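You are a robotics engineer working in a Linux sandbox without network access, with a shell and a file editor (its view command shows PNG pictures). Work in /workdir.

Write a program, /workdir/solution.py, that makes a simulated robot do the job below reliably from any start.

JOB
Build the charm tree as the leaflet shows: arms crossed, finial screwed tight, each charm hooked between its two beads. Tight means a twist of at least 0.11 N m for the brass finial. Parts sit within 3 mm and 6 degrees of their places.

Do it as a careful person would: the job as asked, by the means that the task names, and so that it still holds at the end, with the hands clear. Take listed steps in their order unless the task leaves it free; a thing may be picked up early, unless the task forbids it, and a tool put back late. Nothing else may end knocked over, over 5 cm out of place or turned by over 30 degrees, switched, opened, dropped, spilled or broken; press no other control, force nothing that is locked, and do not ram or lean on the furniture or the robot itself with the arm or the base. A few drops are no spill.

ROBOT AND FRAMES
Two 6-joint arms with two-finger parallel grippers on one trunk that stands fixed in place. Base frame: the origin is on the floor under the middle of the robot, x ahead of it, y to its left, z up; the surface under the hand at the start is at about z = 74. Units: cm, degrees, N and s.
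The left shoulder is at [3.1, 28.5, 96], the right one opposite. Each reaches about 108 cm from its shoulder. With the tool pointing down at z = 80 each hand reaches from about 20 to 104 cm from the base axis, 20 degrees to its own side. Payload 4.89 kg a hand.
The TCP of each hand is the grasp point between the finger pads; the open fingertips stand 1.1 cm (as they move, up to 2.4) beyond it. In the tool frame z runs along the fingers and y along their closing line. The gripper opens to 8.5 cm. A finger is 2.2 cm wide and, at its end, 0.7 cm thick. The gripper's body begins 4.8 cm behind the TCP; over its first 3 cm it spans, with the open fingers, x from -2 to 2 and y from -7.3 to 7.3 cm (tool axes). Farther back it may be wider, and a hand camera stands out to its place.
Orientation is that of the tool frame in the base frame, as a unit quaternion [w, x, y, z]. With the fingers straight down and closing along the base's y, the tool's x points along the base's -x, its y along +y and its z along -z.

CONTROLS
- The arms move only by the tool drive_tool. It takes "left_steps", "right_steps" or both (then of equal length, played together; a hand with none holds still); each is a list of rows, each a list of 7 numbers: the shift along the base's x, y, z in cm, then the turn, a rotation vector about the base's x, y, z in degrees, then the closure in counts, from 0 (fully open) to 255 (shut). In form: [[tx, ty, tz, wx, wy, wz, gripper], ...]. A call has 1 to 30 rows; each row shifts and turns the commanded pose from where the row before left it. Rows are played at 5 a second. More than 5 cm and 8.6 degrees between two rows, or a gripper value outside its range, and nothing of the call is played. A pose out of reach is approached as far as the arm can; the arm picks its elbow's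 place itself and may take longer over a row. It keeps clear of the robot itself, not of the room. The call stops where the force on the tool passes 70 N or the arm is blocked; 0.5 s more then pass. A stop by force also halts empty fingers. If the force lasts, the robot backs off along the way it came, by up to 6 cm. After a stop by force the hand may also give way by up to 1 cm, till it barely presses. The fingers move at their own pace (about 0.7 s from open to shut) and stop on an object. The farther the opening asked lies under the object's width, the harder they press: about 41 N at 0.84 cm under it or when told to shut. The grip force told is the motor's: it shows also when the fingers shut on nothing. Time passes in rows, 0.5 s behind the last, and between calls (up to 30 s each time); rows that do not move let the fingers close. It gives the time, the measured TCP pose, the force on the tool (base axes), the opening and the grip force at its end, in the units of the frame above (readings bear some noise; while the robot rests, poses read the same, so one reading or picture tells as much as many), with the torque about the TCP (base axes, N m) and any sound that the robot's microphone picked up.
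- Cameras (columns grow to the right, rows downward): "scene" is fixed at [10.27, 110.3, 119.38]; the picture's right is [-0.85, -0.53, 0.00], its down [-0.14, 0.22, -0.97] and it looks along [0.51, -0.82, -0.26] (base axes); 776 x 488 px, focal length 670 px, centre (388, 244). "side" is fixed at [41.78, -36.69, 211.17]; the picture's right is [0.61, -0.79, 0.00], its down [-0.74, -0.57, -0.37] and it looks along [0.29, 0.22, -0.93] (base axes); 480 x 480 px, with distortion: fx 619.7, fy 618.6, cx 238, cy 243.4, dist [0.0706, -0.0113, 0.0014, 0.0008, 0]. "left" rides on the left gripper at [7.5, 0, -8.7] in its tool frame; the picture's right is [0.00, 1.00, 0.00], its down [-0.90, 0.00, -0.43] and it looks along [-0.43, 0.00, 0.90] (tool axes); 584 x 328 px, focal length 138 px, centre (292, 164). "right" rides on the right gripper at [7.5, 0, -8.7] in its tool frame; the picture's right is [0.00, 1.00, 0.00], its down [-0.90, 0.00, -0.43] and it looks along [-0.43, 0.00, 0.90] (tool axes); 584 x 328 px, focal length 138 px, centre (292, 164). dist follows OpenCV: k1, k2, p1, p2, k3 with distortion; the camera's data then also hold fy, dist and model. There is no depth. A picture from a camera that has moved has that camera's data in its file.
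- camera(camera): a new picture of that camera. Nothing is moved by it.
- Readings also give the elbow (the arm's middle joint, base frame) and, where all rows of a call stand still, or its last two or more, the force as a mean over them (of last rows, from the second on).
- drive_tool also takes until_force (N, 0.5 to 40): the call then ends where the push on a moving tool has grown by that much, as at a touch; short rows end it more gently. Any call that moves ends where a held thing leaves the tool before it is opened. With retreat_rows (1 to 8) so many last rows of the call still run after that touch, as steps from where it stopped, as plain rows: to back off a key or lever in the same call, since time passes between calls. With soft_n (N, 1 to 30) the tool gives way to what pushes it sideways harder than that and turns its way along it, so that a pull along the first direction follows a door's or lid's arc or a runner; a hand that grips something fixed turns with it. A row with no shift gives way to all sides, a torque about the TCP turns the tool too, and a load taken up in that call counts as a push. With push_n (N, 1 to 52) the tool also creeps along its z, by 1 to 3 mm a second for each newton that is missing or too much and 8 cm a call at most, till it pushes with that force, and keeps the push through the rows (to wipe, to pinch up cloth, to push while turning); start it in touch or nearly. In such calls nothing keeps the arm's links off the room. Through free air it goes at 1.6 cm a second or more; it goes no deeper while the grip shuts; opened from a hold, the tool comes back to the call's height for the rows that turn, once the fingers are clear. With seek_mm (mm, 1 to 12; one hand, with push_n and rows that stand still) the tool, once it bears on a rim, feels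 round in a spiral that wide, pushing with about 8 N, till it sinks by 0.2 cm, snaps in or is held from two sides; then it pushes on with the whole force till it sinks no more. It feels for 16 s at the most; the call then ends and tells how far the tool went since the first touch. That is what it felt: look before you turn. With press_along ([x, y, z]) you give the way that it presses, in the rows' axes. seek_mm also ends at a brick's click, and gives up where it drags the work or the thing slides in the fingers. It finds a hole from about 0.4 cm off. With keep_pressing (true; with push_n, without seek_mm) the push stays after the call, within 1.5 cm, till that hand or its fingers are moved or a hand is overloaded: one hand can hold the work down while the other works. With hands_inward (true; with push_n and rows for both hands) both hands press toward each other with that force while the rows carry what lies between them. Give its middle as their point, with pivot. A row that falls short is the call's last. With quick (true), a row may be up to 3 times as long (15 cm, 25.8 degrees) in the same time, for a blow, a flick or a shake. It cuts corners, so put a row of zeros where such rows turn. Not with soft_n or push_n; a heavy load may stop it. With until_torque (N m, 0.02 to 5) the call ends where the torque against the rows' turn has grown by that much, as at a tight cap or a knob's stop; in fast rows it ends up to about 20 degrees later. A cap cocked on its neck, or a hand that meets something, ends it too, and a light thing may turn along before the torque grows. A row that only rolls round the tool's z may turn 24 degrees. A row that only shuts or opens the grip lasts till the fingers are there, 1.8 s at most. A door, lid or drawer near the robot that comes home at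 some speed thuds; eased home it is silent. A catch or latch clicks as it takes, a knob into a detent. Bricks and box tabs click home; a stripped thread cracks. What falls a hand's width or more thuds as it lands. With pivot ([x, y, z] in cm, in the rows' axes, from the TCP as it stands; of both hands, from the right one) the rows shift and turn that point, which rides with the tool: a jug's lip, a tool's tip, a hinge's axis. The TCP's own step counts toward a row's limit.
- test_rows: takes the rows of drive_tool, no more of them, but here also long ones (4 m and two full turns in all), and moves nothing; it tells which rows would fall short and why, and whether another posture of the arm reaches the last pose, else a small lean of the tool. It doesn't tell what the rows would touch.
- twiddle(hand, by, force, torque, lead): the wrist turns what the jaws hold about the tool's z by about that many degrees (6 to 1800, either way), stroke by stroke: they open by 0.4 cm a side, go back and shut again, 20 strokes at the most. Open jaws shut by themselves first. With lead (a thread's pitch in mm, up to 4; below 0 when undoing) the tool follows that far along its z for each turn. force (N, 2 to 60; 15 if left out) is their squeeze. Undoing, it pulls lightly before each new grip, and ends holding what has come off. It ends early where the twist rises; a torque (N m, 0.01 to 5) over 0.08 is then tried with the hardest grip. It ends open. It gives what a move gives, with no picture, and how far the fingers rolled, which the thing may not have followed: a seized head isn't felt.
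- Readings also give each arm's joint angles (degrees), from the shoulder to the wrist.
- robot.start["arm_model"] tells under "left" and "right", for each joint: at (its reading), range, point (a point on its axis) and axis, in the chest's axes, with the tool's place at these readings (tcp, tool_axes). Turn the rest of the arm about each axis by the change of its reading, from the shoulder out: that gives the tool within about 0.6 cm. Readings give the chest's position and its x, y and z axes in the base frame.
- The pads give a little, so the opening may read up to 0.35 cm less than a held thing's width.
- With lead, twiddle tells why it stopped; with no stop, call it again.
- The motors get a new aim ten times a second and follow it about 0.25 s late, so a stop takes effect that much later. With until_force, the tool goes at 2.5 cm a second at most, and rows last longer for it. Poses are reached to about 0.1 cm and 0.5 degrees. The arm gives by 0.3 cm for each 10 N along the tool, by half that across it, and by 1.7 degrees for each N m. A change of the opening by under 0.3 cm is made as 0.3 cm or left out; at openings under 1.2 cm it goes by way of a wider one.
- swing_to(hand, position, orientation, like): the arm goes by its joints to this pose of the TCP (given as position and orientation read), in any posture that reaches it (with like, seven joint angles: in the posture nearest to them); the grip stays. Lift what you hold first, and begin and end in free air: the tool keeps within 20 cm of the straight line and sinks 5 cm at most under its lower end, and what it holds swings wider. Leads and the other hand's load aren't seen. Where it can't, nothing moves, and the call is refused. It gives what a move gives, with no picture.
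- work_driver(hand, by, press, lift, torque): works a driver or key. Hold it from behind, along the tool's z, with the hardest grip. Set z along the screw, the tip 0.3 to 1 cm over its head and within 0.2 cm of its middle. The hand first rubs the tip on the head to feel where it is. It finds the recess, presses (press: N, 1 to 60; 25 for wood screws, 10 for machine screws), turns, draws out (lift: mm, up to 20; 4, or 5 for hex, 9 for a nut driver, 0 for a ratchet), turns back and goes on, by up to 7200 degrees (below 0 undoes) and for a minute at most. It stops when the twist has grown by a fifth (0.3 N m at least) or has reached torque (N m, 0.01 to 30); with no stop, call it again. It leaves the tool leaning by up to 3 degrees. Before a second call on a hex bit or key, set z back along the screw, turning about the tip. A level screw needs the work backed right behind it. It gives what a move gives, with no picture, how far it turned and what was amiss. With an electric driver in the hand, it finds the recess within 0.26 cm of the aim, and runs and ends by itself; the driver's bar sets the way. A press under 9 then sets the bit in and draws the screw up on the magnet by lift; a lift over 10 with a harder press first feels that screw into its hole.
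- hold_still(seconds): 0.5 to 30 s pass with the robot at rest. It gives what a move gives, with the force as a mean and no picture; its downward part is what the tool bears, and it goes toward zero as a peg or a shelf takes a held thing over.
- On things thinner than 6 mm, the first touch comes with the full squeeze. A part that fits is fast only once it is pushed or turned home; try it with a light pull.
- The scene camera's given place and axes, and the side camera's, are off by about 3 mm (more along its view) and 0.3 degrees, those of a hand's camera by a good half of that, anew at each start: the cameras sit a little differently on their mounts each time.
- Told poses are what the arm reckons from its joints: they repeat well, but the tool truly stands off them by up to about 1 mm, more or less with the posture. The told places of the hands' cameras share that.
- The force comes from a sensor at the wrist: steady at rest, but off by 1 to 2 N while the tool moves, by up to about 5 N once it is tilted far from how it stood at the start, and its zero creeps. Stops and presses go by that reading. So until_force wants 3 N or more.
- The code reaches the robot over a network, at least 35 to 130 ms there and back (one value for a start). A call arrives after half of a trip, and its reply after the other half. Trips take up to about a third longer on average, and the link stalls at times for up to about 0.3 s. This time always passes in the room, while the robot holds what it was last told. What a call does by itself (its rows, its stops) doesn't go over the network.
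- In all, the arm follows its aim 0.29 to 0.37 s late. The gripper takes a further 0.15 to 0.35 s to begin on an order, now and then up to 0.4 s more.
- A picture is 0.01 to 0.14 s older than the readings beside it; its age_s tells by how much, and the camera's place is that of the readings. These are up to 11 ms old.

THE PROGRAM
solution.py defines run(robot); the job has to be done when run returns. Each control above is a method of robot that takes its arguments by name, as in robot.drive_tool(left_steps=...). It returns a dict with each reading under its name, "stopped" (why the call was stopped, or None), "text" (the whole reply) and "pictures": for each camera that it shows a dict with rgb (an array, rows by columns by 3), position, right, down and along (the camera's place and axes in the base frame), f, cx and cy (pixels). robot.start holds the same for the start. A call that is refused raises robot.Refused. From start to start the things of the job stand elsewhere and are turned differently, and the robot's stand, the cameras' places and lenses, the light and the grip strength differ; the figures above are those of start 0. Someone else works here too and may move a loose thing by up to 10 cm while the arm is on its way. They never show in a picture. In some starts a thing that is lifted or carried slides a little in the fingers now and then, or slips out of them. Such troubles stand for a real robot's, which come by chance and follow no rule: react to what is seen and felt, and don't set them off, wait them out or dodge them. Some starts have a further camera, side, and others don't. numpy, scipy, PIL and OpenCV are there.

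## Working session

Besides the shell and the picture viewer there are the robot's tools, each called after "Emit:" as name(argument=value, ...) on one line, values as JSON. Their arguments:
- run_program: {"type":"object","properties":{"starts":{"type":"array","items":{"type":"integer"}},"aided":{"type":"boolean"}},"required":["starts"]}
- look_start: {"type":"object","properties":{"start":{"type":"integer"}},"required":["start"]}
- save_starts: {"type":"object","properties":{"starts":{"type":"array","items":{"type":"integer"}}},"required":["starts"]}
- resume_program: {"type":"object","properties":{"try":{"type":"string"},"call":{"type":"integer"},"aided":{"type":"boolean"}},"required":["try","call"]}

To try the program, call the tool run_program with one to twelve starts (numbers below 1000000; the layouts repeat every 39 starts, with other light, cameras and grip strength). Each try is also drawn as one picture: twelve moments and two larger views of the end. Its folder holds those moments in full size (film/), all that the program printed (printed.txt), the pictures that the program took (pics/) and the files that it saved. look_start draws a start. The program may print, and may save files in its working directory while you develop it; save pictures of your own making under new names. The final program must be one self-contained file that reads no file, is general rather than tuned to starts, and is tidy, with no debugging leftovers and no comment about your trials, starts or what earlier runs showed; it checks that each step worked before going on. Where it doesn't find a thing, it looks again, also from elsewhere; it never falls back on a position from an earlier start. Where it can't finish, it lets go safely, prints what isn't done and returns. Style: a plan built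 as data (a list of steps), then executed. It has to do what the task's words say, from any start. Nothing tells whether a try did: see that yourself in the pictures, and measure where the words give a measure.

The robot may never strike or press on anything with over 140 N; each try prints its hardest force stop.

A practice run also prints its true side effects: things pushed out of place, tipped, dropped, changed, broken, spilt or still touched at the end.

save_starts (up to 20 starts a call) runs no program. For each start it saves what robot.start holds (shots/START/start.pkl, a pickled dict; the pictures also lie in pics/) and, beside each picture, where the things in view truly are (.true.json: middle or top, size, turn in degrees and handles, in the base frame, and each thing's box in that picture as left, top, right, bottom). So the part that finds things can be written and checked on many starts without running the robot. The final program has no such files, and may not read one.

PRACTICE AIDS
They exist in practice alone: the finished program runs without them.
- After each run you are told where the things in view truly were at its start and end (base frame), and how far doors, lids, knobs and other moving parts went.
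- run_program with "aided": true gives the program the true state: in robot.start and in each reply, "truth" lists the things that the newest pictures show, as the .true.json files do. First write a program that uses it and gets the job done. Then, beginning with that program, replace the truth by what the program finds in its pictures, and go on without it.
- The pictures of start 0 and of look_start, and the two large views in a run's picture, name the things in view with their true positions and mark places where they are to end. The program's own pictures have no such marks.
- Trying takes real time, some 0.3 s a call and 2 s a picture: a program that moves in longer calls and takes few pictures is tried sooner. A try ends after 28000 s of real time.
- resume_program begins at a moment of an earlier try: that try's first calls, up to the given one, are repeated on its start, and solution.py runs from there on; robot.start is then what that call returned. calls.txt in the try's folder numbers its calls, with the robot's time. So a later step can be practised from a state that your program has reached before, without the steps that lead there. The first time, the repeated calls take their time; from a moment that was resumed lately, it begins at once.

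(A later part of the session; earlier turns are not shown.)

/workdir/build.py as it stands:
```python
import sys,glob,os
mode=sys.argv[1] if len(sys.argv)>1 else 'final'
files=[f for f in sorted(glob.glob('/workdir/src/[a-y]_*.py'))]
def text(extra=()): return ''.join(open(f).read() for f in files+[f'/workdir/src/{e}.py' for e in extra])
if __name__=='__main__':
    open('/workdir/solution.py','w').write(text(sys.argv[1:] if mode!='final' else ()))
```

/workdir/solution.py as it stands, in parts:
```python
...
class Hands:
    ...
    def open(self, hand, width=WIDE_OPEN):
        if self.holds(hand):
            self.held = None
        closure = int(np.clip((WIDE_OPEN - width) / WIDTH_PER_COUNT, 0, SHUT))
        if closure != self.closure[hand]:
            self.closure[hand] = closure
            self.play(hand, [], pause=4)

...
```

```bash
cd /workdir; cat src/e_view.py
```

```text
# ---------------------------------------------------------------------------------------------------
# Pictures, and the fitting of models to them
# ---------------------------------------------------------------------------------------------------

Shape = namedtuple('Shape', 'thing colour flat corners pixels')
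Edges = namedtuple('Edges', 'view points normals targets weights')

GAMMA = 2.2
SWELLING = 0.4

# A colour is a set of ramps over log(red / green), log(blue / green) and log(brightness), with the
# table's colour as white: (weights of the three, where the ramp is 0, where it is 1).
COLOURS = {
    'dark': [((0, 0, 1), -0.15, -0.7), ((1, 0, 0), 0.3, 0.15), ((1, 0, 0), -0.35, -0.2), ((0, 1, 0), -0.45, -0.2),
             ((0, 1, 0), 0.4, 0.25)],
    'red': [((1, 0.4, 0), 0.17, 0.45)],
    'green': [((1, 0, 0), -0.06, -0.22), ((0, 1, 0), 0.0, -0.12)],
    'blue': [((-1, 1, 0), 0.15, 0.35), ((0, 1, 0), 0.05, 0.2)],
    'yellow': [((1, 1, 0), -0.12, -0.4), ((1, 0, 0), -0.08, 0.04), ((0, 0, 1), -1.0, -0.6)],
    'gold': [((1.2, 1, 0), -0.02, -0.18), ((1, 0, 0), -0.08, 0.03), ((0, 0, 1), -1.5, -1.0)],
    'wood': [((0, 1, 0), -0.06, -0.2), ((1, 0, 0), 0.03, 0.1), ((1, 0, 0), 0.42, 0.3), ((1.2, 1, 0), -0.32, -0.18)],
    'table': [((1, 0, 0), 0.12, 0.06), ((0, 1, 0), -0.16, -0.08), ((0, 0, 1), -0.6, -0.35)],
}


def camera_pose(picture):
    pose = np.eye(4)
    pose[:3] = np.c_[picture['right'], picture['down'], picture['along'], picture['position']]
    return pose


def sample(image, pixels):
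    """An image's values at an array of pixels; 0 outside it."""
    grid = np.reshape(pixels, (-1, np.shape(pixels)[-2], 2)).astype(np.float32)
    return cv2.remap(image, grid, None, cv2.INTER_LINEAR).reshape(np.shape(pixels)[:-1] + image.shape[2:])


def table_grid(xs, ys, z=TABLE):
    return np.dstack([*np.meshgrid(xs, ys, indexing='ij'), np.full((len(xs), len(ys)), z)])


class View:
    """A hand camera's picture, with the tool's pose and opening when it was taken."""

    def __init__(self, picture, tool, width):
        self.picture, self.tool, self.width = picture, tool, width
        self.camera, self.size = camera_pose(picture), picture['rgb'].shape[:2]
        self.light = cv2.GaussianBlur(picture['rgb'].astype(np.float32) ** GAMMA, (3, 3), 0.5)
        self.rgb, self.maps = self.light ** (1 / GAMMA), {}

    def correct(self, white, offset):
        """Take out the camera's colour cast, and its offset (in the tool's axes) from its told place."""
        self.rgb, self.light, self.maps = self.rgb / np.float32(white), self.light / np.float32(white) ** GAMMA, {}
        self.camera[:3, 3] += self.tool[:3, :3] @ offset
        return self

    def likeness(self, colour):
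        """For each pixel, from 0 to 1, how much it looks like a colour."""
        if colour not in self.maps:
            logs = np.log(self.rgb + 0.03)
            features = np.dstack([logs[..., 0] - logs[..., 1], logs[..., 2] - logs[..., 1], logs.max(2)])
            ramps = [(features @ np.float32(weights) - zero) / (one - zero) for weights, zero, one in COLOURS[colour]]
            self.maps[colour] = np.clip(np.min(ramps, axis=0), 0, 1)
        return self.maps[colour]

    def project(self, points):
        """Pixels and depths of points in the base frame."""
        local = (points - self.camera[:3, 3]) @ self.camera[:3, :3]
        centre = self.picture['cx'] - 0.5, self.picture['cy'] - 0.5
        return self.picture['f'] * local[..., :2] / np.maximum(local[..., 2:], 0.3) + centre, local[..., 2]

    def outline(self, thing, solid, points):
        pixels, depths = self.project(points)
        if depths.min() < 0.5 or (pixels.max(0) < 0).any() or (pixels.min(0) > self.size[::-1]).any():
            return None
        hull = cv2.convexHull(pixels.astype(np.float32), returnPoints=False)[:, 0]
        return Shape(thing, solid.colour, solid.flat, points[hull], pixels[hull])

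    def near(self, group, things):
        """The group, and those other things that may overlap it in this picture."""
        def bounds(thing):
            balls = thing.balls()
            pixels, depths = self.project(balls[:, :3])
            radii = 3 + 2 * self.picture['f'] * balls[:, 3:] / np.maximum(depths[:, None], 2)
            return np.r_[(pixels - radii).min(0), -(pixels + radii).max(0)]

        own = np.min([bounds(thing) for thing in group], axis=0)
        return group + [thing for thing in things if thing not in group and (bounds(thing) + np.roll(own, 2) < 0).all()]

    def draw(self, things):
        """The outlines of all solids from back to front, and an image of which of them each pixel shows."""
        layers = []
        for thing in things:
            covers = np.vstack([cover.balls() for cover in things if cover is not thing] + [(0, 0, 0, 0)])
            for solid in thing.model.solids:
                points = place(thing.pose, solid.points)
                middle = points.mean(0)
                if solid.flat:
                    layers.append((0, points[:, 2].max(), thing, solid, points))
                elif thing.kind != 'mast' or apart(np.array([(*middle, 0)]), covers) > 0:
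                    between = abs((points - self.tool[:3, 3]) @ self.tool[:3, 1]).max() < self.width / 2 + 0.6
                    layers.append((3 if between else 1, -norm(middle - self.camera[:3, 3]), thing, solid, points))
        for index, limits in enumerate(gripper_boxes(self.width)[:5]):
            for side in (-1, 1):
                solid = box('dark', limits[0:2], side * limits[2:4], limits[4:6])
                layers.append((2 if index < 3 else 4, 0, None, solid, place(self.tool, solid.points)))
        shapes = [self.outline(*layer[2:]) for layer in sorted(layers, key=lambda layer: layer[:2])]
        shapes = [shape for shape in shapes if shape]
        shown = np.full(self.size, -1, np.int16)
        for index, shape in enumerate(shapes):
            cv2.fillConvexPoly(shown, np.round(shape.pixels * 16).astype(np.int32), index, shift=4)
        return shapes, shown

    def rim(self, shape):
        """Points along a shape's outline that lie in the picture, with their pixels and outward normals."""
        sides = np.roll(shape.pixels, -1, axis=0) - shape.pixels
        lengths = norm(sides, axis=1) + 1e-9
        ends = np.cumsum(lengths)
        at = np.arange(0.5, ends[-1], 1.5)
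        side = np.searchsorted(ends, at)
        share = 1 - (ends[side] - at) / lengths[side]
        points = shape.corners[side] + share[:, None] * (np.roll(shape.corners, -1, axis=0) - shape.corners)[side]
        normals = (sides / lengths[:, None])[side][:, ::-1] * (1, -1)
        pixels = self.project(points)[0]
        inside = ((pixels > 4) & (pixels < np.subtract(self.size[::-1], 5))).all(1)
        return points[inside], pixels[inside], normals[inside]

    def find_edges(self, colour, points, pixels, normals, reach):
        """Where, along each normal and within reach, the colour gives way to something else."""
        steps = np.arange(-reach - 1.5, reach + 1.6, 0.5)
        probes = pixels[:, None] + normals[:, None] * steps[:, None]
        light, like = sample(self.light, probes), sample(self.likeness(colour), probes)
        slope = norm(light[:, 2:] - light[:, :-2], axis=2)
        score = slope[:, 2:-2] / (0.12 + np.maximum(light[:, :-6], light[:, 6:]).max(2))
        score *= np.clip(like[:, :-6] - like[:, 6:], 0, 1) * np.exp(-0.5 * (steps[3:-3] / reach) ** 2)
        around = score.argmax(1)[:, None] + np.arange(5)
        peak = np.take_along_axis(slope, around, 1)
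        peak = np.maximum(peak - 0.6 * peak.max(1, keepdims=True), 0) + 1e-9
        found = (steps[1:-1][around] * peak).sum(1) / peak.sum(1)
        return Edges(self, points, normals, pixels + normals * found[:, None], np.minimum(score.max(1) / 0.08, 1))

    def edges(self, group, things, reach):
        """The edges found for the visible outlines of a group of things."""
        shapes, shown = self.draw(self.near(group, things))
        colours = np.array([shape.colour for shape in shapes] + ['table'])
        rims = {}
        for index, shape in enumerate(shapes):
            if shape.thing in group:
                points, pixels, normals = self.rim(shape)
                inner, outer = (shown[tuple(np.round(pixels + out * normals).astype(int).T[::-1])] for out in (-0.7, 1.8))
                clear = (inner <= index) & (outer < index) & (colours[outer] != shape.colour)
                if clear.any():
                    rims.setdefault(shape.colour, []).append((points[clear], pixels[clear], normals[clear]))
        return [self.find_edges(colour, *map(np.vstack, zip(*parts)), reach) for colour, parts in rims.items()]

    def filling(self, things):
        """For each thing, the number of pixels it should fill, and how many of them have its colour."""
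        shapes, shown = self.draw(things)
        seen = shown >= 0
        counts = np.bincount(shown[seen], minlength=len(shapes))
        sums = {colour: np.bincount(shown[seen], self.likeness(colour)[seen], len(shapes))
                for colour in {shape.colour for shape in shapes}}
        totals = {thing: np.zeros(2) for thing in things}
        for index, shape in enumerate(shapes):
            if shape.thing:
                totals[shape.thing] += counts[index], sums[shape.colour][index]
        return totals


def misses(edges, pose=np.eye(4)):
    """By how many pixels the outline, moved by a pose, falls short of the edges found."""
    return ((edges.targets - edges.view.project(place(pose, edges.points))[0]) * edges.normals).sum(1)


def best_move(found, frame, spread, so_far, scale, focus=None):
    """The small move (shift and turn in a frame) that brings outlines onto their edges.

    spread is how far each of the six may be expected to go, so_far how far they have gone.
    Each colour may look up to about SWELLING pixels fatter or thinner than it is, which says nothing
    of its distance. Edges near the focus, if there is one, count the most.
    """
    def moved(move):
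        return frame @ stepped(np.eye(4), move) @ inv(frame)

    free = np.flatnonzero(spread)
    start = np.concatenate([misses(edges) for edges in found])
    slopes = np.array([start - np.concatenate([misses(edges, moved(unit * 0.01)) for edges in found])
                       for unit in np.eye(6)[free]]).T / 0.01
    weights = np.concatenate([edges.weights for edges in found])
    if focus is not None:
        weights = weights / (1 + (norm(np.vstack([edges.points for edges in found]) - focus, axis=1) / 7) ** 2)
    swelling = np.repeat(np.eye(len(found)), [len(edges.points) for edges in found], axis=0)
    slopes = np.c_[slopes, swelling]
    prior = 1 / np.square(np.r_[np.take(spread, free), np.full(len(found), SWELLING)])
    solution, gone = np.zeros(len(prior)), np.r_[so_far[free], np.zeros(len(found))]
    for _ in range(6):
        trusted = slopes.T * weights / (1 + ((start - slopes @ solution) / scale) ** 2)
        solution = np.linalg.solve(trusted @ slopes + np.diag(prior), trusted @ start - prior * gone)
    move = np.zeros(6)
    move[free] = solution[:len(free)]
    return move, moved(move)


def fit(group, views, things, spread, frame=None, focus=None, reaches=(6, 3, 2, 1.5)):
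    """Move a group of things as one until its outlines lie on the edges in the views."""
    frame = shift(*group[0].pose[:3, 3]) if frame is None else frame
    so_far = np.zeros(6)
    for reach in reaches:
        found = [edges for view in views for edges in view.edges(group, things, reach)]
        if not found:
            return
        move, pose = best_move(found, frame, spread, so_far, reach / 3, focus)
        so_far, frame = so_far + move, shift(*(place(pose, frame[:3, 3]) - frame[:3, 3])) @ frame
        for thing in group:
            thing.pose = pose @ thing.pose


def match(group, views, things):
    """From 0 to 1, how well a group's colours and outline agree with the views; None if it is hidden."""
    filled, outlined = np.zeros(2), np.zeros(2)
    for view in views:
        totals = view.filling(view.near(group, things))
        filled += sum(totals[thing] for thing in group)
        for edges in view.edges(group, things, 2):
            outlined += len(edges.points), (edges.weights * np.exp(-0.5 * (misses(edges) / 0.9) ** 2)).sum()
    if filled[0] < 15 or outlined[0] < 6:
        return None
    return filled[1] / filled[0] * outlined[1] / outlined[0]


def table_white(views):
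    """The table's colour in the raw pictures of one camera."""
    grid = table_grid(np.arange(70, 100), np.arange(-40, 41))
    colours = []
    for view in views:
        pixels = view.project(grid)[0]
        colours.append(sample(view.rgb, pixels)[sample(np.float32(view.draw([])[1] < 0), pixels) > 0.99])
    colours = np.vstack(colours)
    return np.median(colours[colours[:, 2] > np.percentile(colours[:, 2], 25)], axis=0)


def mount_offset(views):
    """How far a camera truly sits from its told place, by where it sees the tips of its own fingers."""
    offset = np.zeros(3)
    for reach in (6, 3, 2, 2):
        found = []
        for view, side in product(views, (-1, 1)):
            face, tip = side * view.width / 2, fingertip(view.width)
            pad = box('dark', 1.1, (face, face + side * 0.6), (tip - 3.6, tip))
            points, pixels, normals = view.rim(view.outline(None, pad, place(view.tool, pad.points - offset)))
            local = place(inv(view.tool), points) + offset
            bare = (local[:, 2] > tip - 0.6) | ((local[:, 0] < 0) & (local[:, 2] > tip - 3.0))
            edges = view.find_edges('dark', points[bare], pixels[bare], normals[bare], reach)
            found.append(edges._replace(view=views[0], points=place(views[0].camera @ inv(view.camera), edges.points)))
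        offset -= best_move(found, views[0].tool, (0.3, 0.3, 0.3, 0, 0, 0), np.r_[-offset, 0, 0, 0], reach / 3)[0][:3]
    return offset
```

```bash
cd /workdir; cat src/f_find.py; ls runs | tail -30
```

```text
# ---------------------------------------------------------------------------------------------------
# Finding things on the table
# ---------------------------------------------------------------------------------------------------

CELL = 0.5
ON_TABLE = (1.0, 1.0, 0, 0, 0, 6)
AS_A_TREE = (0.4, 0.4, 0, 0.15, 0.15, 1.0)
LEAST_MATCH = {'foot': 0.35, 'mast': 0.3, 'arm': 0.22, 'spacer': 0.22, 'finial': 0.25, 'mast block': 0.4,
               'charm block': 0.4, 'yellow charm': 0.2, 'red charm': 0.13, 'green charm': 0.13, 'blue charm': 0.05}
SPINS = {'mast': [turn(z=yaw) for yaw in range(0, 90, 15)],
         'arm': [shift(z=0.7) @ turn(x=roll) @ shift(z=-0.7) for roll in range(0, 180, 20)]}


def evidence(views, clear, colour, points):
    """How much the views in which points are in the clear agree that they have a colour."""
    total, weight = 0, 0.4
    for view, mask in zip(views, clear):
        pixels, depths = view.project(points)
        seen = sample(mask, pixels) * (depths > 1)
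        total, weight = total + seen * sample(view.likeness(colour), pixels), weight + seen
    return total / weight


def unexplained(view, things, colour):
    """A mask of where something else of a colour could be seen, beside the things already known."""
    shapes, shown = view.draw(things)
    taken = np.array([not shape.flat or shape.colour == colour for shape in shapes] + [False])
    return 1 - cv2.dilate(np.float32(taken[shown]), np.ones((3, 3)))


def table_span(views):
    """The x at which the table begins, and the y of its two ends."""
    xs, ys = np.arange(40, 100, CELL), np.arange(-90, 90, CELL)
    top = evidence(views, [unexplained(view, [], 'table') for view in views], 'table', table_grid(xs, ys))
    across = np.percentile(top[:, abs(ys) < 40], 70, axis=1)
    near = np.argmax(np.cumsum(across.max() / 2 - across))
    along = np.percentile(top[near + 2:near + 30], 60, axis=0)
    return xs[near] + CELL / 2, ys[along > along.max() / 2][[0, -1]]


def guesses(kind, rest, views, bench, count=4):
    """The likeliest poses of a thing in one way of resting, by the colours at its marks."""
    marks = MODELS[kind].marks
    xs, ys = np.arange(bench.edge, bench.edge + 62, CELL), np.arange(bench.ends[0] + 3, bench.ends[1] - 3, CELL)
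    clear = {colour: [unexplained(view, bench.things, colour) for view in views] for colour in dict(marks)}
    maps, scores = {}, []
    for yaw in rest.yaws:
        score = 0
        for colour, point in marks:
            x, y, z = np.round(place(turn(z=yaw) @ rest.pose, point) / CELL).astype(int)
            if (colour, z) not in maps:
                maps[colour, z] = np.pad(evidence(views, clear[colour], colour, table_grid(xs, ys, TABLE + z * CELL)), 30)
            score = score + maps[colour, z][30 + x:, 30 + y:][:len(xs), :len(ys)]
        scores.append(cv2.GaussianBlur(score / len(marks), (0, 0), 0.8))
    best, found = np.max(scores, axis=0), []
    while len(found) < count and best.max() > max(0.15, 0.5 * np.max(scores)):
        i, k = np.unravel_index(best.argmax(), best.shape)
        yaw = rest.yaws[np.argmax([score[i, k] for score in scores])]
        found.append(shift(xs[i], ys[k], TABLE) @ turn(z=yaw) @ rest.pose)
        best[max(i - 5, 0):i + 6, max(k - 5, 0):k + 6] = 0
    return found


def suspects(kind, rests, views, bench):
    """What may be a thing of a kind that the bench does not know yet, as (match, thing), the likeliest first."""
    found = []
    for rest in rests:
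        for pose in guesses(kind, rest, views, bench):
            thing = Thing(kind, pose)
            fit([thing], views, bench.things, ON_TABLE, shift(*thing.middle()), reaches=(4, 2))
            found.append((match([thing], views, bench.things) or 0, thing))
    return sorted(found, key=lambda option: -option[0])


def find(kind, views, bench):
    """A thing of a kind, standing in its usual way, that the bench does not know yet; or None."""
    found = suspects(kind, MODELS[kind].rests[:1], views, bench)
    return next((thing for agreement, thing in found if agreement > LEAST_MATCH[kind]), None)


def agrees(thing, views, things):
    """Whether the views leave it open that a thing is where it is thought to be."""
    agreement = match([thing], views, things)
    return agreement is None or agreement > LEAST_MATCH[thing.kind]


def still_built(tree, views, bench):
    """Those parts of the tree that the views show, wherever it stands now.

    Of the stacked parts, only those above the highest one that is seen can have come off.
    """
    def stand(frame):
        for thing in tree:
            thing.pose = frame @ thing.seat
        return match(tree, views, []) or 0

    foot, frame = find('foot', views, bench), tree[0].pose @ inv(tree[0].seat)
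    if foot and len(tree) > 1 and gap(foot.pose, frame) > 0.8:
        frame = shift(*foot.pose[:3, 3]) @ turn(z=heading(frame))
        stand(frame @ turn(z=max(range(-45, 46, 3), key=lambda yaw: stand(frame @ turn(z=yaw)) - abs(yaw) / 1000)))
    fit(tree, views, tree, AS_A_TREE)
    charms = [thing for thing in tree if thing.kind.endswith('charm')]
    stack = sorted(set(tree) - set(charms), key=lambda thing: thing.seat[2, 3])
    while stack and not agrees(stack[-1], views, tree):
        stack.pop()
    return stack + [thing for thing in charms if agrees(thing, views, tree)]


def skin(model):
    """For each colour of a model, points just under its surface."""
    points = {}
    for solid in model.solids:
        inward = solid.points.mean(0) - solid.points
        points.setdefault(solid.colour, []).extend(solid.points + inward * np.minimum(0.25 / norm(inward, axis=1), 1)[:, None])
    return {colour: np.random.default_rng(0).permutation(found)[:24] for colour, found in points.items()}


def likely_poses(thing, views, things, count=6):
    """Poses, any way up and near its present place, in which a thing's colours lie on those in the views.

    A crowd of random poses climbs toward agreement by ever smaller steps, and is thinned on the way.
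    """
    marks, middle = skin(thing.model), thing.model.middle
    clear = {colour: [unexplained(view, things, colour) for view in views] for colour in marks}

    def scores(places, turns):
        total = 0
        for colour, points in marks.items():
            points = places[:, None] + (points - middle) @ turns.as_matrix().transpose(0, 2, 1)
            total += np.sqrt(0.05 + (evidence(views, clear[colour], colour, points) * (points[..., 2] > TABLE)).mean(1))
        return total

    random, crowd = np.random.default_rng(0), 3000
    places = thing.middle() + random.normal(0, 1.0, (crowd, 3))
    turns, best = Rotation.random(crowd, random), np.zeros(crowd)
    turning = 1.2 / max(norm(points - middle, axis=1).max() for points in marks.values())
    for size in np.geomspace(1.0, 0.08, 90):
        tried = places + random.normal(0, 0.5 * size, places.shape)
        turned = turns * Rotation.from_rotvec(random.normal(0, size, places.shape) * (turning, turning, 0.8))
        score = scores(tried, turned)
        better = score > best
        places[better], turns[better], best[better] = tried[better], turned[better], score[better]
        order = np.argsort(-best)[:max(len(best) * 19 // 20, 200)]
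        places, turns, best = places[order], turns[order], best[order]
    poses = []
    for where, rotation in zip(places, turns.as_matrix()):
        pose = shift(*where)
        pose[:3, :3] = rotation
        if len(poses) < count and all(thing.unlikeness(pose @ shift(*-middle), known) > 0.5 for known in poses):
            poses.append(pose @ shift(*-middle))
    return poses


def find_any_way_up(thing, views, things):
    """Give a thing the pose that agrees best with close views of it; gives how well that is.

    A long part's turn about its own axis shows little, so several such turns are tried at the end.
    """
    def best_of(poses):
        tried = []
        for thing.pose in poses:
            fit([thing], views, others, (0.5, 0.5, 0.5, 8, 8, 8), shift(*thing.middle()), reaches=(4, 3, 2, 1.5))
            tried.append((match([thing], views, others) or 0, thing.pose))
        agreement, thing.pose = max(tried, key=lambda option: option[0])
        return agreement

    others = [each for each in things if each is not thing]
    best_of([thing.pose] + likely_poses(thing, views, others))
    return best_of([thing.pose @ spin for spin in SPINS.get(thing.kind, [np.eye(4)])])


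def square_up(foot, views):
    """Turn the foot's pose so that its socket's rim and hole lie where the shading changes."""
    def contrast(pose):
        total = 0
        for view, yaw, (half, across) in product(views, range(0, 360, 90), ((2.0, 0.35), (0.73, 0.3))):
            pairs = [[(half + side * across, y, 3.6) for y in np.linspace(-0.8, 0.8, 9) * half] for side in (-1, 1)]
            inner, outer = sample(view.rgb, view.project(place(pose @ turn(z=yaw), pairs))[0])[..., 1]
            total += np.sqrt(abs(inner - outer) + 0.01).sum()
        return total

    foot.pose = max((foot.pose @ turn(z=yaw) for yaw in range(-44, 46, 2)), key=contrast)


def hook_showing(charms, views, things):
    """How well the hooks of some charms lie on what looks like gold."""
    total = 0
    for view in views:
        shapes, shown = view.draw(view.near(charms, things))
        hooks = np.array([shape.thing in charms and shape.colour == 'gold' for shape in shapes] + [False])
        total += (view.likeness('gold')[hooks[shown]] - 0.3).sum()
    return total


def face_hooks(charms, yaws, views, things):
    """Give standing charms the one heading, of those offered, in which their hooks show best."""
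    def face(yaw):
        for charm in charms:
            charm.pose = shift(*charm.pose[:3, 3]) @ turn(z=yaw)
        return hook_showing(charms, views, things)

    face(max(yaws, key=face))


def take_stock(views, bench):
    """Find, in views of the whole table, every thing that the bench does not know yet."""
    new = []
    for kind in bench.missing():
        thing = find(kind, views, bench)
        if thing:
            bench.things.append(thing)
            new.append(thing)
    for mast, block in product(bench.loose('mast'), bench.all('mast block')):
        if gap(mast.pose, block.pose) < 2:
            mast.pose = shift(*mast.pose[:3, 3]) @ turn(z=heading(block.pose))
    charms = [thing for thing in new if thing.kind.endswith('charm')]
    if charms:
        yaws = [heading(block.pose) + yaw for block in bench.all('charm block') for yaw in range(0, 360, 90)]
        face_hooks(charms, yaws or range(0, 360, 15), views, bench.things)
    for thing in new:
        fit([thing], views, bench.things, (0.5, 0.5, 0, 0, 0, 0.5), reaches=(2, 1.5))
        if thing.kind == 'foot':
            square_up(thing, views)
015_start1
015_start10
015_start17
015_start9
016_start16
016_start18
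016_start19
016_start35
016_start36
016_start37
017_start20
017_start22
017_start23
017_start25
017_start26
017_start27
017_start37
017_start38
018_start117
018_start120
018_start121
018_start125
018_start132
018_start138
018_start141
018_start145
018_start146
018_start147
018_start148
018_start149
```

```bash
cd /workdir; mkdir -p keep/src_019 && cp src/*.py keep/src_019/; python3 build.py z_rec; python3 -c "import ast;ast.parse(open('solution.py').read())"
```

```text
(no output)
```

Emit:
run_program(starts=[141,158,161,162,163,167,168,169,170,189,190], aided=true)

```text
start 141: the program ran to its end; ended at 946 s after 348 calls; force stops 0; side effects: none; picture: runs/019_start141/film.png
truly, at the start (base frame, cm): round black foot middle [86.0, 0.0, 75.8], turned -81.0 degrees; red mast middle [107.4, 11.3, 85.8], turned -69.0 degrees; beaded arm middle [73.0, 33.7, 74.7], turned -83.0 degrees; beaded arm middle [81.4, 31.8, 74.7], turned -91.0 degrees; red spacer middle [92.0, 20.0, 76.0], turned -90.0 degrees; yellow pouch charm middle [87.8, -17.0, 79.9], turned -95.0 degrees; yellow pouch charm middle [80.1, -24.3, 79.9], turned -95.0 degrees; red ball charm middle [73.8, -15.7, 79.9], turned -95.0 degrees; red ball charm middle [94.8, -17.6, 79.9], turned -95.0 degrees; green pouch charm middle [87.1, -24.9, 79.9], turned -95.0 degrees; green pouch charm middle [80.8, -16.3, 79.9], turned -95.0 degrees; blue ball charm middle [73.1, -23.7, 79.9], turned -95.0 degrees; blue ball charm middle [94.0, -25.6, 79.9], turned -95.0 degrees; brass finial middle [91.0, 37.1, 75.7], turned -63.0 degrees; charm block middle [83.9, -20.6, 75.5], turned -95.0 degrees
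truly, at the end (base frame, cm): round black foot middle [72.9, -0.2, 75.8], turned -45.0 degrees; red mast middle [72.9, -0.2, 86.8], turned -135.0 degrees; beaded arm middle [72.9, -0.2, 96.2], turned -135.0 degrees; beaded arm middle [72.9, -0.2, 90.8], turned -46.0 degrees; red spacer middle [72.9, -0.2, 93.5], turned -103.0 degrees; yellow pouch charm middle [68.9, 3.9, 85.9], turned -135.0 degrees; yellow pouch charm middle [76.7, -4.3, 85.9], turned -135.0 degrees; red ball charm middle [65.0, 8.0, 85.9], turned -135.0 degrees; red ball charm middle [80.6, -8.3, 85.9], turned 45.0 degrees; green pouch charm middle [69.0, -4.0, 91.3], turned 134.0 degrees; green pouch charm middle [77.0, 3.7, 91.3], turned 134.0 degrees; blue ball charm middle [64.9, -8.0, 91.3], turned 135.0 degrees; blue ball charm middle [80.9, 7.6, 91.3], turned -45.0 degrees; brass finial middle [72.9, -0.2, 98.6], turned -126.0 degrees
upper arm: the arm is not where it should be
The charm tree is built.

start 158: the program ran to its end; ended at 941 s after 360 calls; force stops 0; side effects: none; picture: runs/019_start158/film.png
truly, at the start (base frame, cm): round black foot middle [79.0, -2.9, 75.8], turned -82.0 degrees; red mast middle [92.1, 13.5, 85.8], turned -113.0 degrees; beaded arm middle [67.8, 21.5, 74.7], turned 90.0 degrees; beaded arm middle [75.1, 26.5, 74.7], turned -87.0 degrees; red spacer middle [83.1, 20.0, 76.0], turned 144.0 degrees; yellow pouch charm middle [78.5, -18.7, 79.9], turned -98.0 degrees; yellow pouch charm middle [70.5, -25.7, 79.9], turned -98.0 degrees; red ball charm middle [64.7, -16.8, 79.9], turned -98.0 degrees; red ball charm middle [85.5, -19.6, 79.9], turned -98.0 degrees; green pouch charm middle [77.5, -26.6, 79.9], turned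 -98.0 degrees; green pouch charm middle [71.6, -17.7, 79.9], turned -98.0 degrees; blue ball charm middle [63.6, -24.7, 79.9], turned -98.0 degrees; blue ball charm middle [84.4, -27.6, 79.9], turned -98.0 degrees; brass finial middle [87.3, 27.4, 75.7], turned -84.0 degrees; charm block middle [74.5, -22.2, 75.5], turned -98.0 degrees
truly, at the end (base frame, cm): round black foot middle [67.9, -3.1, 75.8], turned -45.0 degrees; red mast middle [67.9, -3.1, 86.8], turned -135.0 degrees; beaded arm middle [67.9, -3.1, 96.2], turned 44.0 degrees; beaded arm middle [67.9, -3.1, 90.8], turned -45.0 degrees; red spacer middle [67.9, -3.1, 93.5], turned 130.0 degrees; yellow pouch charm middle [71.7, -7.2, 85.9], turned -135.0 degrees; yellow pouch charm middle [64.1, 0.9, 85.9], turned -135.0 degrees; red ball charm middle [75.7, -11.3, 85.9], turned -135.0 degrees; red ball charm middle [60.2, 5.0, 85.9], turned -135.0 degrees; green pouch charm middle [72.0, 0.6, 91.3], turned -46.0 degrees; green pouch charm middle [63.9, -6.8, 91.3], turned 134.0 degrees; blue ball charm middle [59.8, -10.8, 91.3], turned 134.0 degrees; blue ball charm middle [76.0, 4.5, 91.3], turned -46.0 degrees; brass finial middle [67.9, -3.1, 98.6], turned -147.0 degrees
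upper arm: the arm is not where it should be
The charm tree is built.

start 161: the program ran to its end; ended at 886 s after 317 calls; force stops 0; side effects: none; picture: runs/019_start161/film.png
truly, at the start (base frame, cm): round black foot middle [65.3, 1.4, 75.8], turned 32.0 degrees; red mast middle [86.5, 10.7, 85.8], turned -113.0 degrees; beaded arm middle [68.2, 26.4, 74.7], turned 87.0 degrees; beaded arm middle [79.0, 32.0, 74.7], turned -91.0 degrees; red spacer middle [62.2, 14.7, 76.0], turned 114.0 degrees; yellow pouch charm middle [78.2, -17.2, 79.9], turned -69.0 degrees; yellow pouch charm middle [74.5, -27.1, 79.9], turned -69.0 degrees; red ball charm middle [65.1, -22.2, 79.9], turned -69.0 degrees; red ball charm middle [84.7, -14.6, 79.9], turned -69.0 degrees; green pouch charm middle [81.0, -24.6, 79.9], turned -69.0 degrees; green pouch charm middle [71.6, -19.7, 79.9], turned -69.0 degrees; blue ball charm middle [68.0, -29.7, 79.9], turned -69.0 degrees; blue ball charm middle [87.6, -22.1, 79.9], turned -69.0 degrees; brass finial middle [104.0, 24.1, 75.7], turned -58.0 degrees; charm block middle [76.3, -22.1, 75.5], turned -69.0 degrees; mast block middle [86.5, 10.7, 75.3], turned -113.0 degrees
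truly, at the end (base frame, cm): round black foot middle [67.9, 0.0, 75.8], turned 45.0 degrees; red mast middle [67.9, 0.0, 86.8], turned -135.0 degrees; beaded arm middle [67.9, 0.0, 96.2], turned 134.0 degrees; beaded arm middle [67.9, 0.0, 90.8], turned -135.0 degrees; red spacer middle [67.9, 0.0, 93.5], turned 100.0 degrees; yellow pouch charm middle [71.9, 4.0, 85.9], turned 135.0 degrees; yellow pouch charm middle [63.9, -4.0, 85.9], turned 135.0 degrees; red ball charm middle [75.8, 8.0, 85.9], turned 135.0 degrees; red ball charm middle [60.0, -7.8, 85.9], turned 135.0 degrees; green pouch charm middle [71.8, -4.0, 91.3], turned 44.0 degrees; green pouch charm middle [64.1, 4.2, 91.3], turned 44.0 degrees; blue ball charm middle [60.2, 8.2, 91.3], turned 44.0 degrees; blue ball charm middle [75.8, -8.0, 91.3], turned 44.0 degrees; brass finial middle [67.9, 0.0, 98.6], turned -176.0 degrees
The charm tree is built.

start 162: the program ran to its end; ended at 873 s after 332 calls; force stops 0; side effects: none; picture: runs/019_start162/film.png
truly, at the start (base frame, cm): round black foot middle [77.7, 11.8, 75.8], turned -82.0 degrees; red mast middle [98.9, 23.5, 85.8], turned -112.0 degrees; beaded arm middle [80.8, 47.1, 74.7], turned -87.0 degrees; beaded arm middle [67.7, 38.8, 74.7], turned -77.0 degrees; red spacer middle [108.3, 38.6, 76.0], turned 30.0 degrees; yellow pouch charm middle [81.4, -4.9, 79.9], turned -60.0 degrees; yellow pouch charm middle [79.4, -15.3, 79.9], turned -60.0 degrees; red ball charm middle [69.3, -11.9, 79.9], turned -60.0 degrees; red ball charm middle [87.4, -1.3, 79.9], turned -60.0 degrees; green pouch charm middle [85.4, -11.8, 79.9], turned -60.0 degrees; green pouch charm middle [75.3, -8.4, 79.9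], turned -60.0 degrees; blue ball charm middle [73.4, -18.8, 79.9], turned -60.0 degrees; blue ball charm middle [91.5, -8.2, 79.9], turned -60.0 degrees; brass finial middle [88.2, 35.2, 75.7], turned -66.0 degrees; charm block middle [80.4, -10.1, 75.5], turned -60.0 degrees
truly, at the end (base frame, cm): round black foot middle [67.9, 9.1, 75.8], turned -90.0 degrees; red mast middle [67.9, 9.1, 86.8], turned -90.0 degrees; beaded arm middle [67.9, 9.0, 96.2], turned -90.0 degrees; beaded arm middle [67.9, 9.0, 90.8], turned -180.0 degrees; red spacer middle [67.9, 9.1, 93.5], turned -119.0 degrees; yellow pouch charm middle [73.6, 9.1, 85.9], turned 90.0 degrees; yellow pouch charm middle [62.4, 8.9, 85.9], turned 91.0 degrees; red ball charm middle [79.0, 9.0, 85.9], turned 90.0 degrees; red ball charm middle [56.8, 8.8, 85.9], turned 91.0 degrees; green pouch charm middle [67.9, 3.4, 91.3], turned 0.0 degrees; green pouch charm middle [67.8, 14.5, 91.3], turned 0.0 degrees; blue ball charm middle [67.8, -2.2, 91.3], turned 0.0 degrees; blue ball charm middle [67.8, 20.0, 91.3], turned 0.0 degrees; brass finial middle [67.9, 9.1, 98.6], turned -117.0 degrees
The charm tree is built.

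start 163: the program ran to its end; ended at 850 s after 313 calls; force stops 0; side effects: none; picture: runs/019_start163/film.png
truly, at the start (base frame, cm): round black foot middle [85.8, 9.9, 75.8], turned 108.0 degrees; red mast middle [88.0, 27.1, 85.8], turned -97.0 degrees; beaded arm middle [66.2, 35.1, 74.7], turned -104.0 degrees; beaded arm middle [76.4, 41.2, 74.7], turned -92.0 degrees; red spacer middle [82.3, 50.2, 76.0], turned -139.0 degrees; yellow pouch charm middle [84.7, -10.9, 79.9], turned -100.0 degrees; yellow pouch charm middle [76.4, -17.6, 79.9], turned -100.0 degrees; red ball charm middle [70.9, -8.5, 79.9], turned -100.0 degrees; red ball charm middle [91.6, -12.1, 79.9], turned -100.0 degrees; green pouch charm middle [83.3, -18.8, 79.9], turned -100.0 degrees; green pouch charm middle [77.8, -9.7, 79.9], turned -100.0 degrees; blue ball charm middle [69.5, -16.3, 79.9], turned -100.0 degrees; blue ball charm middle [90.2, -20.0, 79.9], turned -100.0 degrees; brass finial middle [82.3, 38.6, 75.7], turned -83.0 degrees; charm block middle [80.5, -14.2, 75.5], turned -100.0 degrees; mast block middle [88.0, 27.1, 75.3], turned -97.0 degrees
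truly, at the end (base frame, cm): round black foot middle [68.0, 10.4, 75.8], turned 135.0 degrees; red mast middle [68.0, 10.4, 86.8], turned -135.0 degrees; beaded arm middle [68.0, 10.4, 90.8], turned -135.0 degrees; beaded arm middle [68.0, 10.4, 96.2], turned -45.0 degrees; red spacer middle [68.0, 10.4, 93.5], turned -168.0 degrees; yellow pouch charm middle [63.9, 6.4, 85.9], turned -45.0 degrees; yellow pouch charm middle [72.0, 14.3, 85.9], turned 135.0 degrees; red ball charm middle [76.0, 18.3, 85.9], turned 135.0 degrees; red ball charm middle [60.0, 2.6, 85.9], turned 135.0 degrees; green pouch charm middle [72.2, 6.4, 91.3], turned 45.0 degrees; green pouch charm middle [64.2, 14.5, 91.3], turned 45.0 degrees; blue ball charm middle [60.3, 18.4, 91.3], turned 45.0 degrees; blue ball charm middle [76.1, 2.5, 91.3], turned 45.0 degrees; brass finial middle [68.0, 10.4, 98.6], turned -150.0 degrees
The charm tree is built.

start 167: the program ran to its end; ended at 820 s after 309 calls; force stops 0; side effects: none; picture: runs/019_start167/film.png
truly, at the start (base frame, cm): round black foot middle [77.8, -3.7, 75.8], turned -5.0 degrees; red mast middle [97.3, 14.3, 85.8], turned -107.0 degrees; beaded arm middle [67.5, 28.0, 74.7], turned -98.0 degrees; beaded arm middle [73.9, 27.3, 74.7], turned -89.0 degrees; red spacer middle [79.3, 32.7, 76.0], turned -8.0 degrees; yellow pouch charm middle [81.2, -25.6, 79.9], turned -99.0 degrees; yellow pouch charm middle [73.0, -32.4, 79.9], turned -99.0 degrees; red ball charm middle [67.4, -23.4, 79.9], turned -99.0 degrees; red ball charm middle [88.1, -26.7, 79.9], turned -99.0 degrees; green pouch charm middle [80.0, -33.5, 79.9], turned -99.0 degrees; green pouch charm middle [74.3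, -24.5, 79.9], turned -99.0 degrees; blue ball charm middle [66.1, -31.3, 79.9], turned -99.0 degrees; blue ball charm middle [86.9, -34.6, 79.9], turned -99.0 degrees; brass finial middle [96.4, 31.9, 75.7], turned -103.0 degrees; charm block middle [77.1, -29.0, 75.5], turned -99.0 degrees
truly, at the end (base frame, cm): round black foot middle [68.0, -4.5, 75.8], turned -45.0 degrees; red mast middle [67.9, -4.5, 86.8], turned -135.0 degrees; beaded arm middle [67.9, -4.6, 96.2], turned -135.0 degrees; beaded arm middle [67.9, -4.6, 90.8], turned -45.0 degrees; red spacer middle [67.9, -4.6, 93.5], turned -38.0 degrees; yellow pouch charm middle [63.9, -0.7, 85.9], turned -135.0 degrees; yellow pouch charm middle [71.9, -8.6, 85.9], turned -135.0 degrees; red ball charm middle [59.8, 3.3, 85.9], turned -135.0 degrees; red ball charm middle [75.7, -12.7, 85.9], turned -135.0 degrees; green pouch charm middle [71.8, -0.5, 91.3], turned 135.0 degrees; green pouch charm middle [63.9, -8.5, 91.3], turned 135.0 degrees; blue ball charm middle [59.8, -12.3, 91.3], turned 135.0 degrees; blue ball charm middle [76.0, 3.2, 91.3], turned -45.0 degrees; brass finial middle [67.9, -4.5, 98.6], turned -168.0 degrees
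The charm tree is built.

start 168: the program ran to its end; ended at 905 s after 316 calls; force stops 0; side effects: none; picture: runs/019_start168/film.png
truly, at the start (base frame, cm): round black foot middle [76.1, 4.1, 75.8], turned 81.0 degrees; red mast middle [95.4, 16.2, 85.8], turned -80.0 degrees; beaded arm middle [67.2, 30.8, 74.7], turned -88.0 degrees; beaded arm middle [76.1, 28.8, 74.7], turned -85.0 degrees; red spacer middle [83.0, 18.1, 76.0], turned -170.0 degrees; yellow pouch charm middle [83.0, -9.6, 79.9], turned -86.0 degrees; yellow pouch charm middle [76.6, -18.1, 79.9], turned -86.0 degrees; red ball charm middle [69.1, -10.6, 79.9], turned -86.0 degrees; red ball charm middle [90.0, -9.2, 79.9], turned -86.0 degrees; green pouch charm middle [83.6, -17.6, 79.9], turned -86.0 degrees; green pouch charm middle [76.0, -10.1, 79.9], turned -86.0 degrees; blue ball charm middle [69.6, -18.6, 79.9], turned -86.0 degrees; blue ball charm middle [90.6, -17.1, 79.9], turned -86.0 degrees; brass finial middle [82.1, 29.0, 75.7], turned -102.0 degrees; charm block middle [79.8, -13.9, 75.5], turned -86.0 degrees; mast block middle [95.4, 16.2, 75.3], turned -80.0 degrees
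truly, at the end (base frame, cm): round black foot middle [67.8, 4.4, 75.8], turned 45.0 degrees; red mast middle [67.9, 4.4, 86.8], turned -134.0 degrees; beaded arm middle [67.9, 4.5, 90.8], turned -134.0 degrees; beaded arm middle [67.9, 4.5, 96.2], turned -45.0 degrees; red spacer middle [67.9, 4.5, 93.5], turned 176.0 degrees; yellow pouch charm middle [63.8, 0.5, 85.9], turned -44.0 degrees; yellow pouch charm middle [71.8, 8.4, 85.9], turned 136.0 degrees; red ball charm middle [75.5, 12.5, 85.9], turned 136.0 degrees; red ball charm middle [60.0, -3.6, 85.9], turned -44.0 degrees; green pouch charm middle [63.8, 8.3, 91.3], turned 46.0 degrees; green pouch charm middle [71.8, 0.4, 91.3], turned 45.0 degrees; blue ball charm middle [60.0, 12.4, 91.3], turned 46.0 degrees; blue ball charm middle [75.9, -3.2, 91.3], turned 46.0 degrees; brass finial middle [67.9, 4.4, 98.6], turned -150.0 degrees
The charm tree is built.

start 169: the program ran to its end; ended at 873 s after 335 calls; force stops 0; side effects: none; picture: runs/019_start169/film.png
truly, at the start (base frame, cm): round black foot middle [82.9, -4.5, 75.8], turned -37.0 degrees; red mast middle [102.4, 14.6, 85.8], turned -73.0 degrees; beaded arm middle [73.5, 24.8, 74.7], turned -91.0 degrees; beaded arm middle [79.8, 25.1, 74.7], turned -87.0 degrees; red spacer middle [110.6, 23.9, 76.0], turned 37.0 degrees; yellow pouch charm middle [89.8, -25.2, 79.9], turned -86.0 degrees; yellow pouch charm middle [83.4, -33.6, 79.9], turned -86.0 degrees; red ball charm middle [75.8, -26.2, 79.9], turned -86.0 degrees; red ball charm middle [96.8, -24.6, 79.9], turned -86.0 degrees; green pouch charm middle [90.4, -33.1, 79.9], turned -86.0 degrees; green pouch charm middle [82.8, -25.7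, 79.9], turned -86.0 degrees; blue ball charm middle [76.4, -34.1, 79.9], turned -86.0 degrees; blue ball charm middle [97.3, -32.6, 79.9], turned -86.0 degrees; brass finial middle [93.4, 21.0, 75.7], turned -57.0 degrees; charm block middle [86.6, -29.4, 75.5], turned -86.0 degrees
truly, at the end (base frame, cm): round black foot middle [73.0, -4.6, 75.8], turned -45.0 degrees; red mast middle [73.0, -4.6, 86.8], turned -134.0 degrees; beaded arm middle [73.0, -4.6, 96.2], turned -135.0 degrees; beaded arm middle [73.0, -4.6, 90.8], turned -45.0 degrees; red spacer middle [73.0, -4.6, 93.5], turned -48.0 degrees; yellow pouch charm middle [69.0, -0.8, 85.9], turned -135.0 degrees; yellow pouch charm middle [77.0, -8.6, 85.9], turned -135.0 degrees; red ball charm middle [65.1, 3.4, 85.9], turned -134.0 degrees; red ball charm middle [80.9, -12.6, 85.9], turned 46.0 degrees; green pouch charm middle [77.0, -0.5, 91.3], turned 135.0 degrees; green pouch charm middle [69.0, -8.4, 91.3], turned 135.0 degrees; blue ball charm middle [65.0, -12.4, 91.3], turned 135.0 degrees; blue ball charm middle [81.0, 3.1, 91.3], turned -46.0 degrees; brass finial middle [73.0, -4.6, 98.6], turned -106.0 degrees
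The charm tree is built.

start 170: the program ran to its end; ended at 1000 s after 417 calls; force stops 0; side effects: none; picture: runs/019_start170/film.png
truly, at the start (base frame, cm): round black foot middle [76.1, 9.1, 75.8], turned 91.0 degrees; red mast middle [92.9, 36.9, 85.8], turned -103.0 degrees; beaded arm middle [72.2, 41.4, 74.7], turned -106.0 degrees; beaded arm middle [83.6, 42.3, 74.7], turned -80.0 degrees; red spacer middle [99.4, 16.9, 76.0], turned 16.0 degrees; yellow pouch charm middle [83.0, -8.9, 79.9], turned -93.0 degrees; yellow pouch charm middle [75.6, -16.5, 79.9], turned -93.0 degrees; red ball charm middle [69.0, -8.2, 79.9], turned -93.0 degrees; red ball charm middle [90.0, -9.2, 79.9], turned -93.0 degrees; green pouch charm middle [82.6, -16.9, 79.9], turned -93.0 degrees; green pouch charm middle [76.0, -8.5, 79.9], turned -93.0 degrees; blue ball charm middle [68.6, -16.2, 79.9], turned -93.0 degrees; blue ball charm middle [89.6, -17.2, 79.9], turned -93.0 degrees; brass finial middle [104.5, 38.3, 75.7], turned -113.0 degrees; charm block middle [79.3, -12.7, 75.5], turned -93.0 degrees; mast block middle [92.9, 36.9, 75.3], turned -103.0 degrees
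truly, at the end (base frame, cm): round black foot middle [72.9, 7.5, 75.8], turned 45.0 degrees; red mast middle [72.9, 7.5, 86.8], turned -136.0 degrees; beaded arm middle [73.0, 7.5, 96.2], turned -47.0 degrees; beaded arm middle [72.9, 7.5, 90.8], turned -136.0 degrees; red spacer middle [73.0, 7.6, 93.5], turned -90.0 degrees; yellow pouch charm middle [69.1, 3.6, 85.9], turned 133.0 degrees; yellow pouch charm middle [77.0, 11.6, 85.9], turned 133.0 degrees; red ball charm middle [81.1, 15.6, 85.9], turned 134.0 degrees; red ball charm middle [65.1, -0.2, 85.9], turned 134.0 degrees; green pouch charm middle [77.0, 3.4, 91.3], turned 43.0 degrees; green pouch charm middle [69.3, 11.6, 91.3], turned 43.0 degrees; blue ball charm middle [80.8, -0.7, 91.3], turned 43.0 degrees; blue ball charm middle [65.4, 15.6, 91.3], turned 43.0 degrees; brass finial middle [72.9, 7.5, 98.6], turned 72.0 degrees
The charm tree is built.

start 189: the program ran to its end; ended at 1299 s after 586 calls; force stops 0; side effects: none; picture: runs/019_start189/film.png
truly, at the start (base frame, cm): round black foot middle [76.8, 4.0, 75.8], turned 70.0 degrees; red mast middle [103.1, 17.0, 85.8], turned -105.0 degrees; beaded arm middle [70.1, 34.2, 74.7], turned -86.0 degrees; beaded arm middle [84.6, 29.5, 74.7], turned -70.0 degrees; red spacer middle [93.5, 34.5, 76.0], turned -78.0 degrees; yellow pouch charm middle [77.8, -16.4, 79.9], turned -60.0 degrees; yellow pouch charm middle [75.7, -26.8, 79.9], turned -60.0 degrees; red ball charm middle [65.6, -23.4, 79.9], turned -60.0 degrees; red ball charm middle [83.8, -12.9, 79.9], turned -60.0 degrees; green pouch charm middle [81.8, -23.3, 79.9], turned -60.0 degrees; green pouch charm middle [71.7, -19.9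, 79.9], turned -60.0 degrees; blue ball charm middle [69.6, -30.3, 79.9], turned -60.0 degrees; blue ball charm middle [87.8, -19.8, 79.9], turned -60.0 degrees; brass finial middle [98.3, 26.4, 75.7], turned -13.0 degrees; charm block middle [76.7, -21.6, 75.5], turned -60.0 degrees
truly, at the end (base frame, cm): round black foot middle [67.9, 4.5, 75.8], turned 90.0 degrees; red mast middle [67.8, 4.6, 86.8], turned -90.0 degrees; beaded arm middle [67.9, 4.5, 96.2], turned -90.0 degrees; beaded arm middle [67.8, 4.5, 90.8], turned -180.0 degrees; red spacer middle [67.8, 4.6, 93.5], turned -108.0 degrees; yellow pouch charm middle [62.1, 4.6, 85.9], turned 90.0 degrees; yellow pouch charm middle [73.4, 4.7, 85.9], turned 90.0 degrees; red ball charm middle [79.0, 4.5, 85.9], turned 90.0 degrees; red ball charm middle [56.7, 4.7, 85.9], turned 90.0 degrees; green pouch charm middle [68.0, 10.2, 91.3], turned 0.0 degrees; green pouch charm middle [67.7, -1.0, 91.3], turned 0.0 degrees; blue ball charm middle [67.7, -6.7, 91.3], turned 0.0 degrees; blue ball charm middle [68.1, 15.7, 91.3], turned 0.0 degrees; brass finial middle [67.8, 4.6, 98.6], turned -156.0 degrees
mast: the mast does not go on
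upper arm: the arm has slipped out
The charm tree is built.

start 190: the program ran to its end; ended at 957 s after 360 calls; force stops 0; side effects: none; picture: runs/019_start190/film.png
truly, at the start (base frame, cm): round black foot middle [72.3, 7.7, 75.8], turned 96.0 degrees; red mast middle [98.2, 18.2, 85.8], turned -62.0 degrees; beaded arm middle [66.2, 39.4, 74.7], turned -109.0 degrees; beaded arm middle [78.1, 35.2, 74.7], turned -84.0 degrees; red spacer middle [93.9, 28.2, 76.0], turned 1.0 degrees; yellow pouch charm middle [82.0, -9.6, 79.9], turned -84.0 degrees; yellow pouch charm middle [76.0, -18.4, 79.9], turned -84.0 degrees; red ball charm middle [68.1, -11.2, 79.9], turned -84.0 degrees; red ball charm middle [89.0, -8.9, 79.9], turned -84.0 degrees; green pouch charm middle [82.9, -17.6, 79.9], turned -84.0 degrees; green pouch charm middle [75.1, -10.4, 79.9], turned -84.0 degrees; blue ball charm middle [69.0, -19.2, 79.9], turned -84.0 degrees; blue ball charm middle [89.9, -16.8, 79.9], turned -84.0 degrees; brass finial middle [84.6, 40.8, 75.7], turned -117.0 degrees; charm block middle [79.0, -14.0, 75.5], turned -84.0 degrees
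truly, at the end (base frame, cm): round black foot middle [68.4, 9.0, 75.8], turned 135.0 degrees; red mast middle [68.4, 9.1, 86.8], turned -134.0 degrees; beaded arm middle [68.4, 9.0, 96.2], turned 135.0 degrees; beaded arm middle [68.3, 9.0, 90.8], turned -135.0 degrees; red spacer middle [68.4, 9.1, 93.5], turned -14.0 degrees; yellow pouch charm middle [72.2, 13.1, 85.9], turned 135.0 degrees; yellow pouch charm middle [64.5, 5.0, 85.9], turned -44.0 degrees; red ball charm middle [76.1, 17.0, 85.9], turned 136.0 degrees; red ball charm middle [60.6, 1.0, 85.9], turned -45.0 degrees; green pouch charm middle [72.4, 5.0, 91.3], turned 45.0 degrees; green pouch charm middle [64.5, 13.1, 91.3], turned 45.0 degrees; blue ball charm middle [60.5, 16.8, 91.3], turned 45.0 degrees; blue ball charm middle [76.6, 1.1, 91.3], turned 45.0 degrees; brass finial middle [68.4, 9.1, 98.6], turned 174.0 degrees
finial: the finial has slipped out
The charm tree is built.
```

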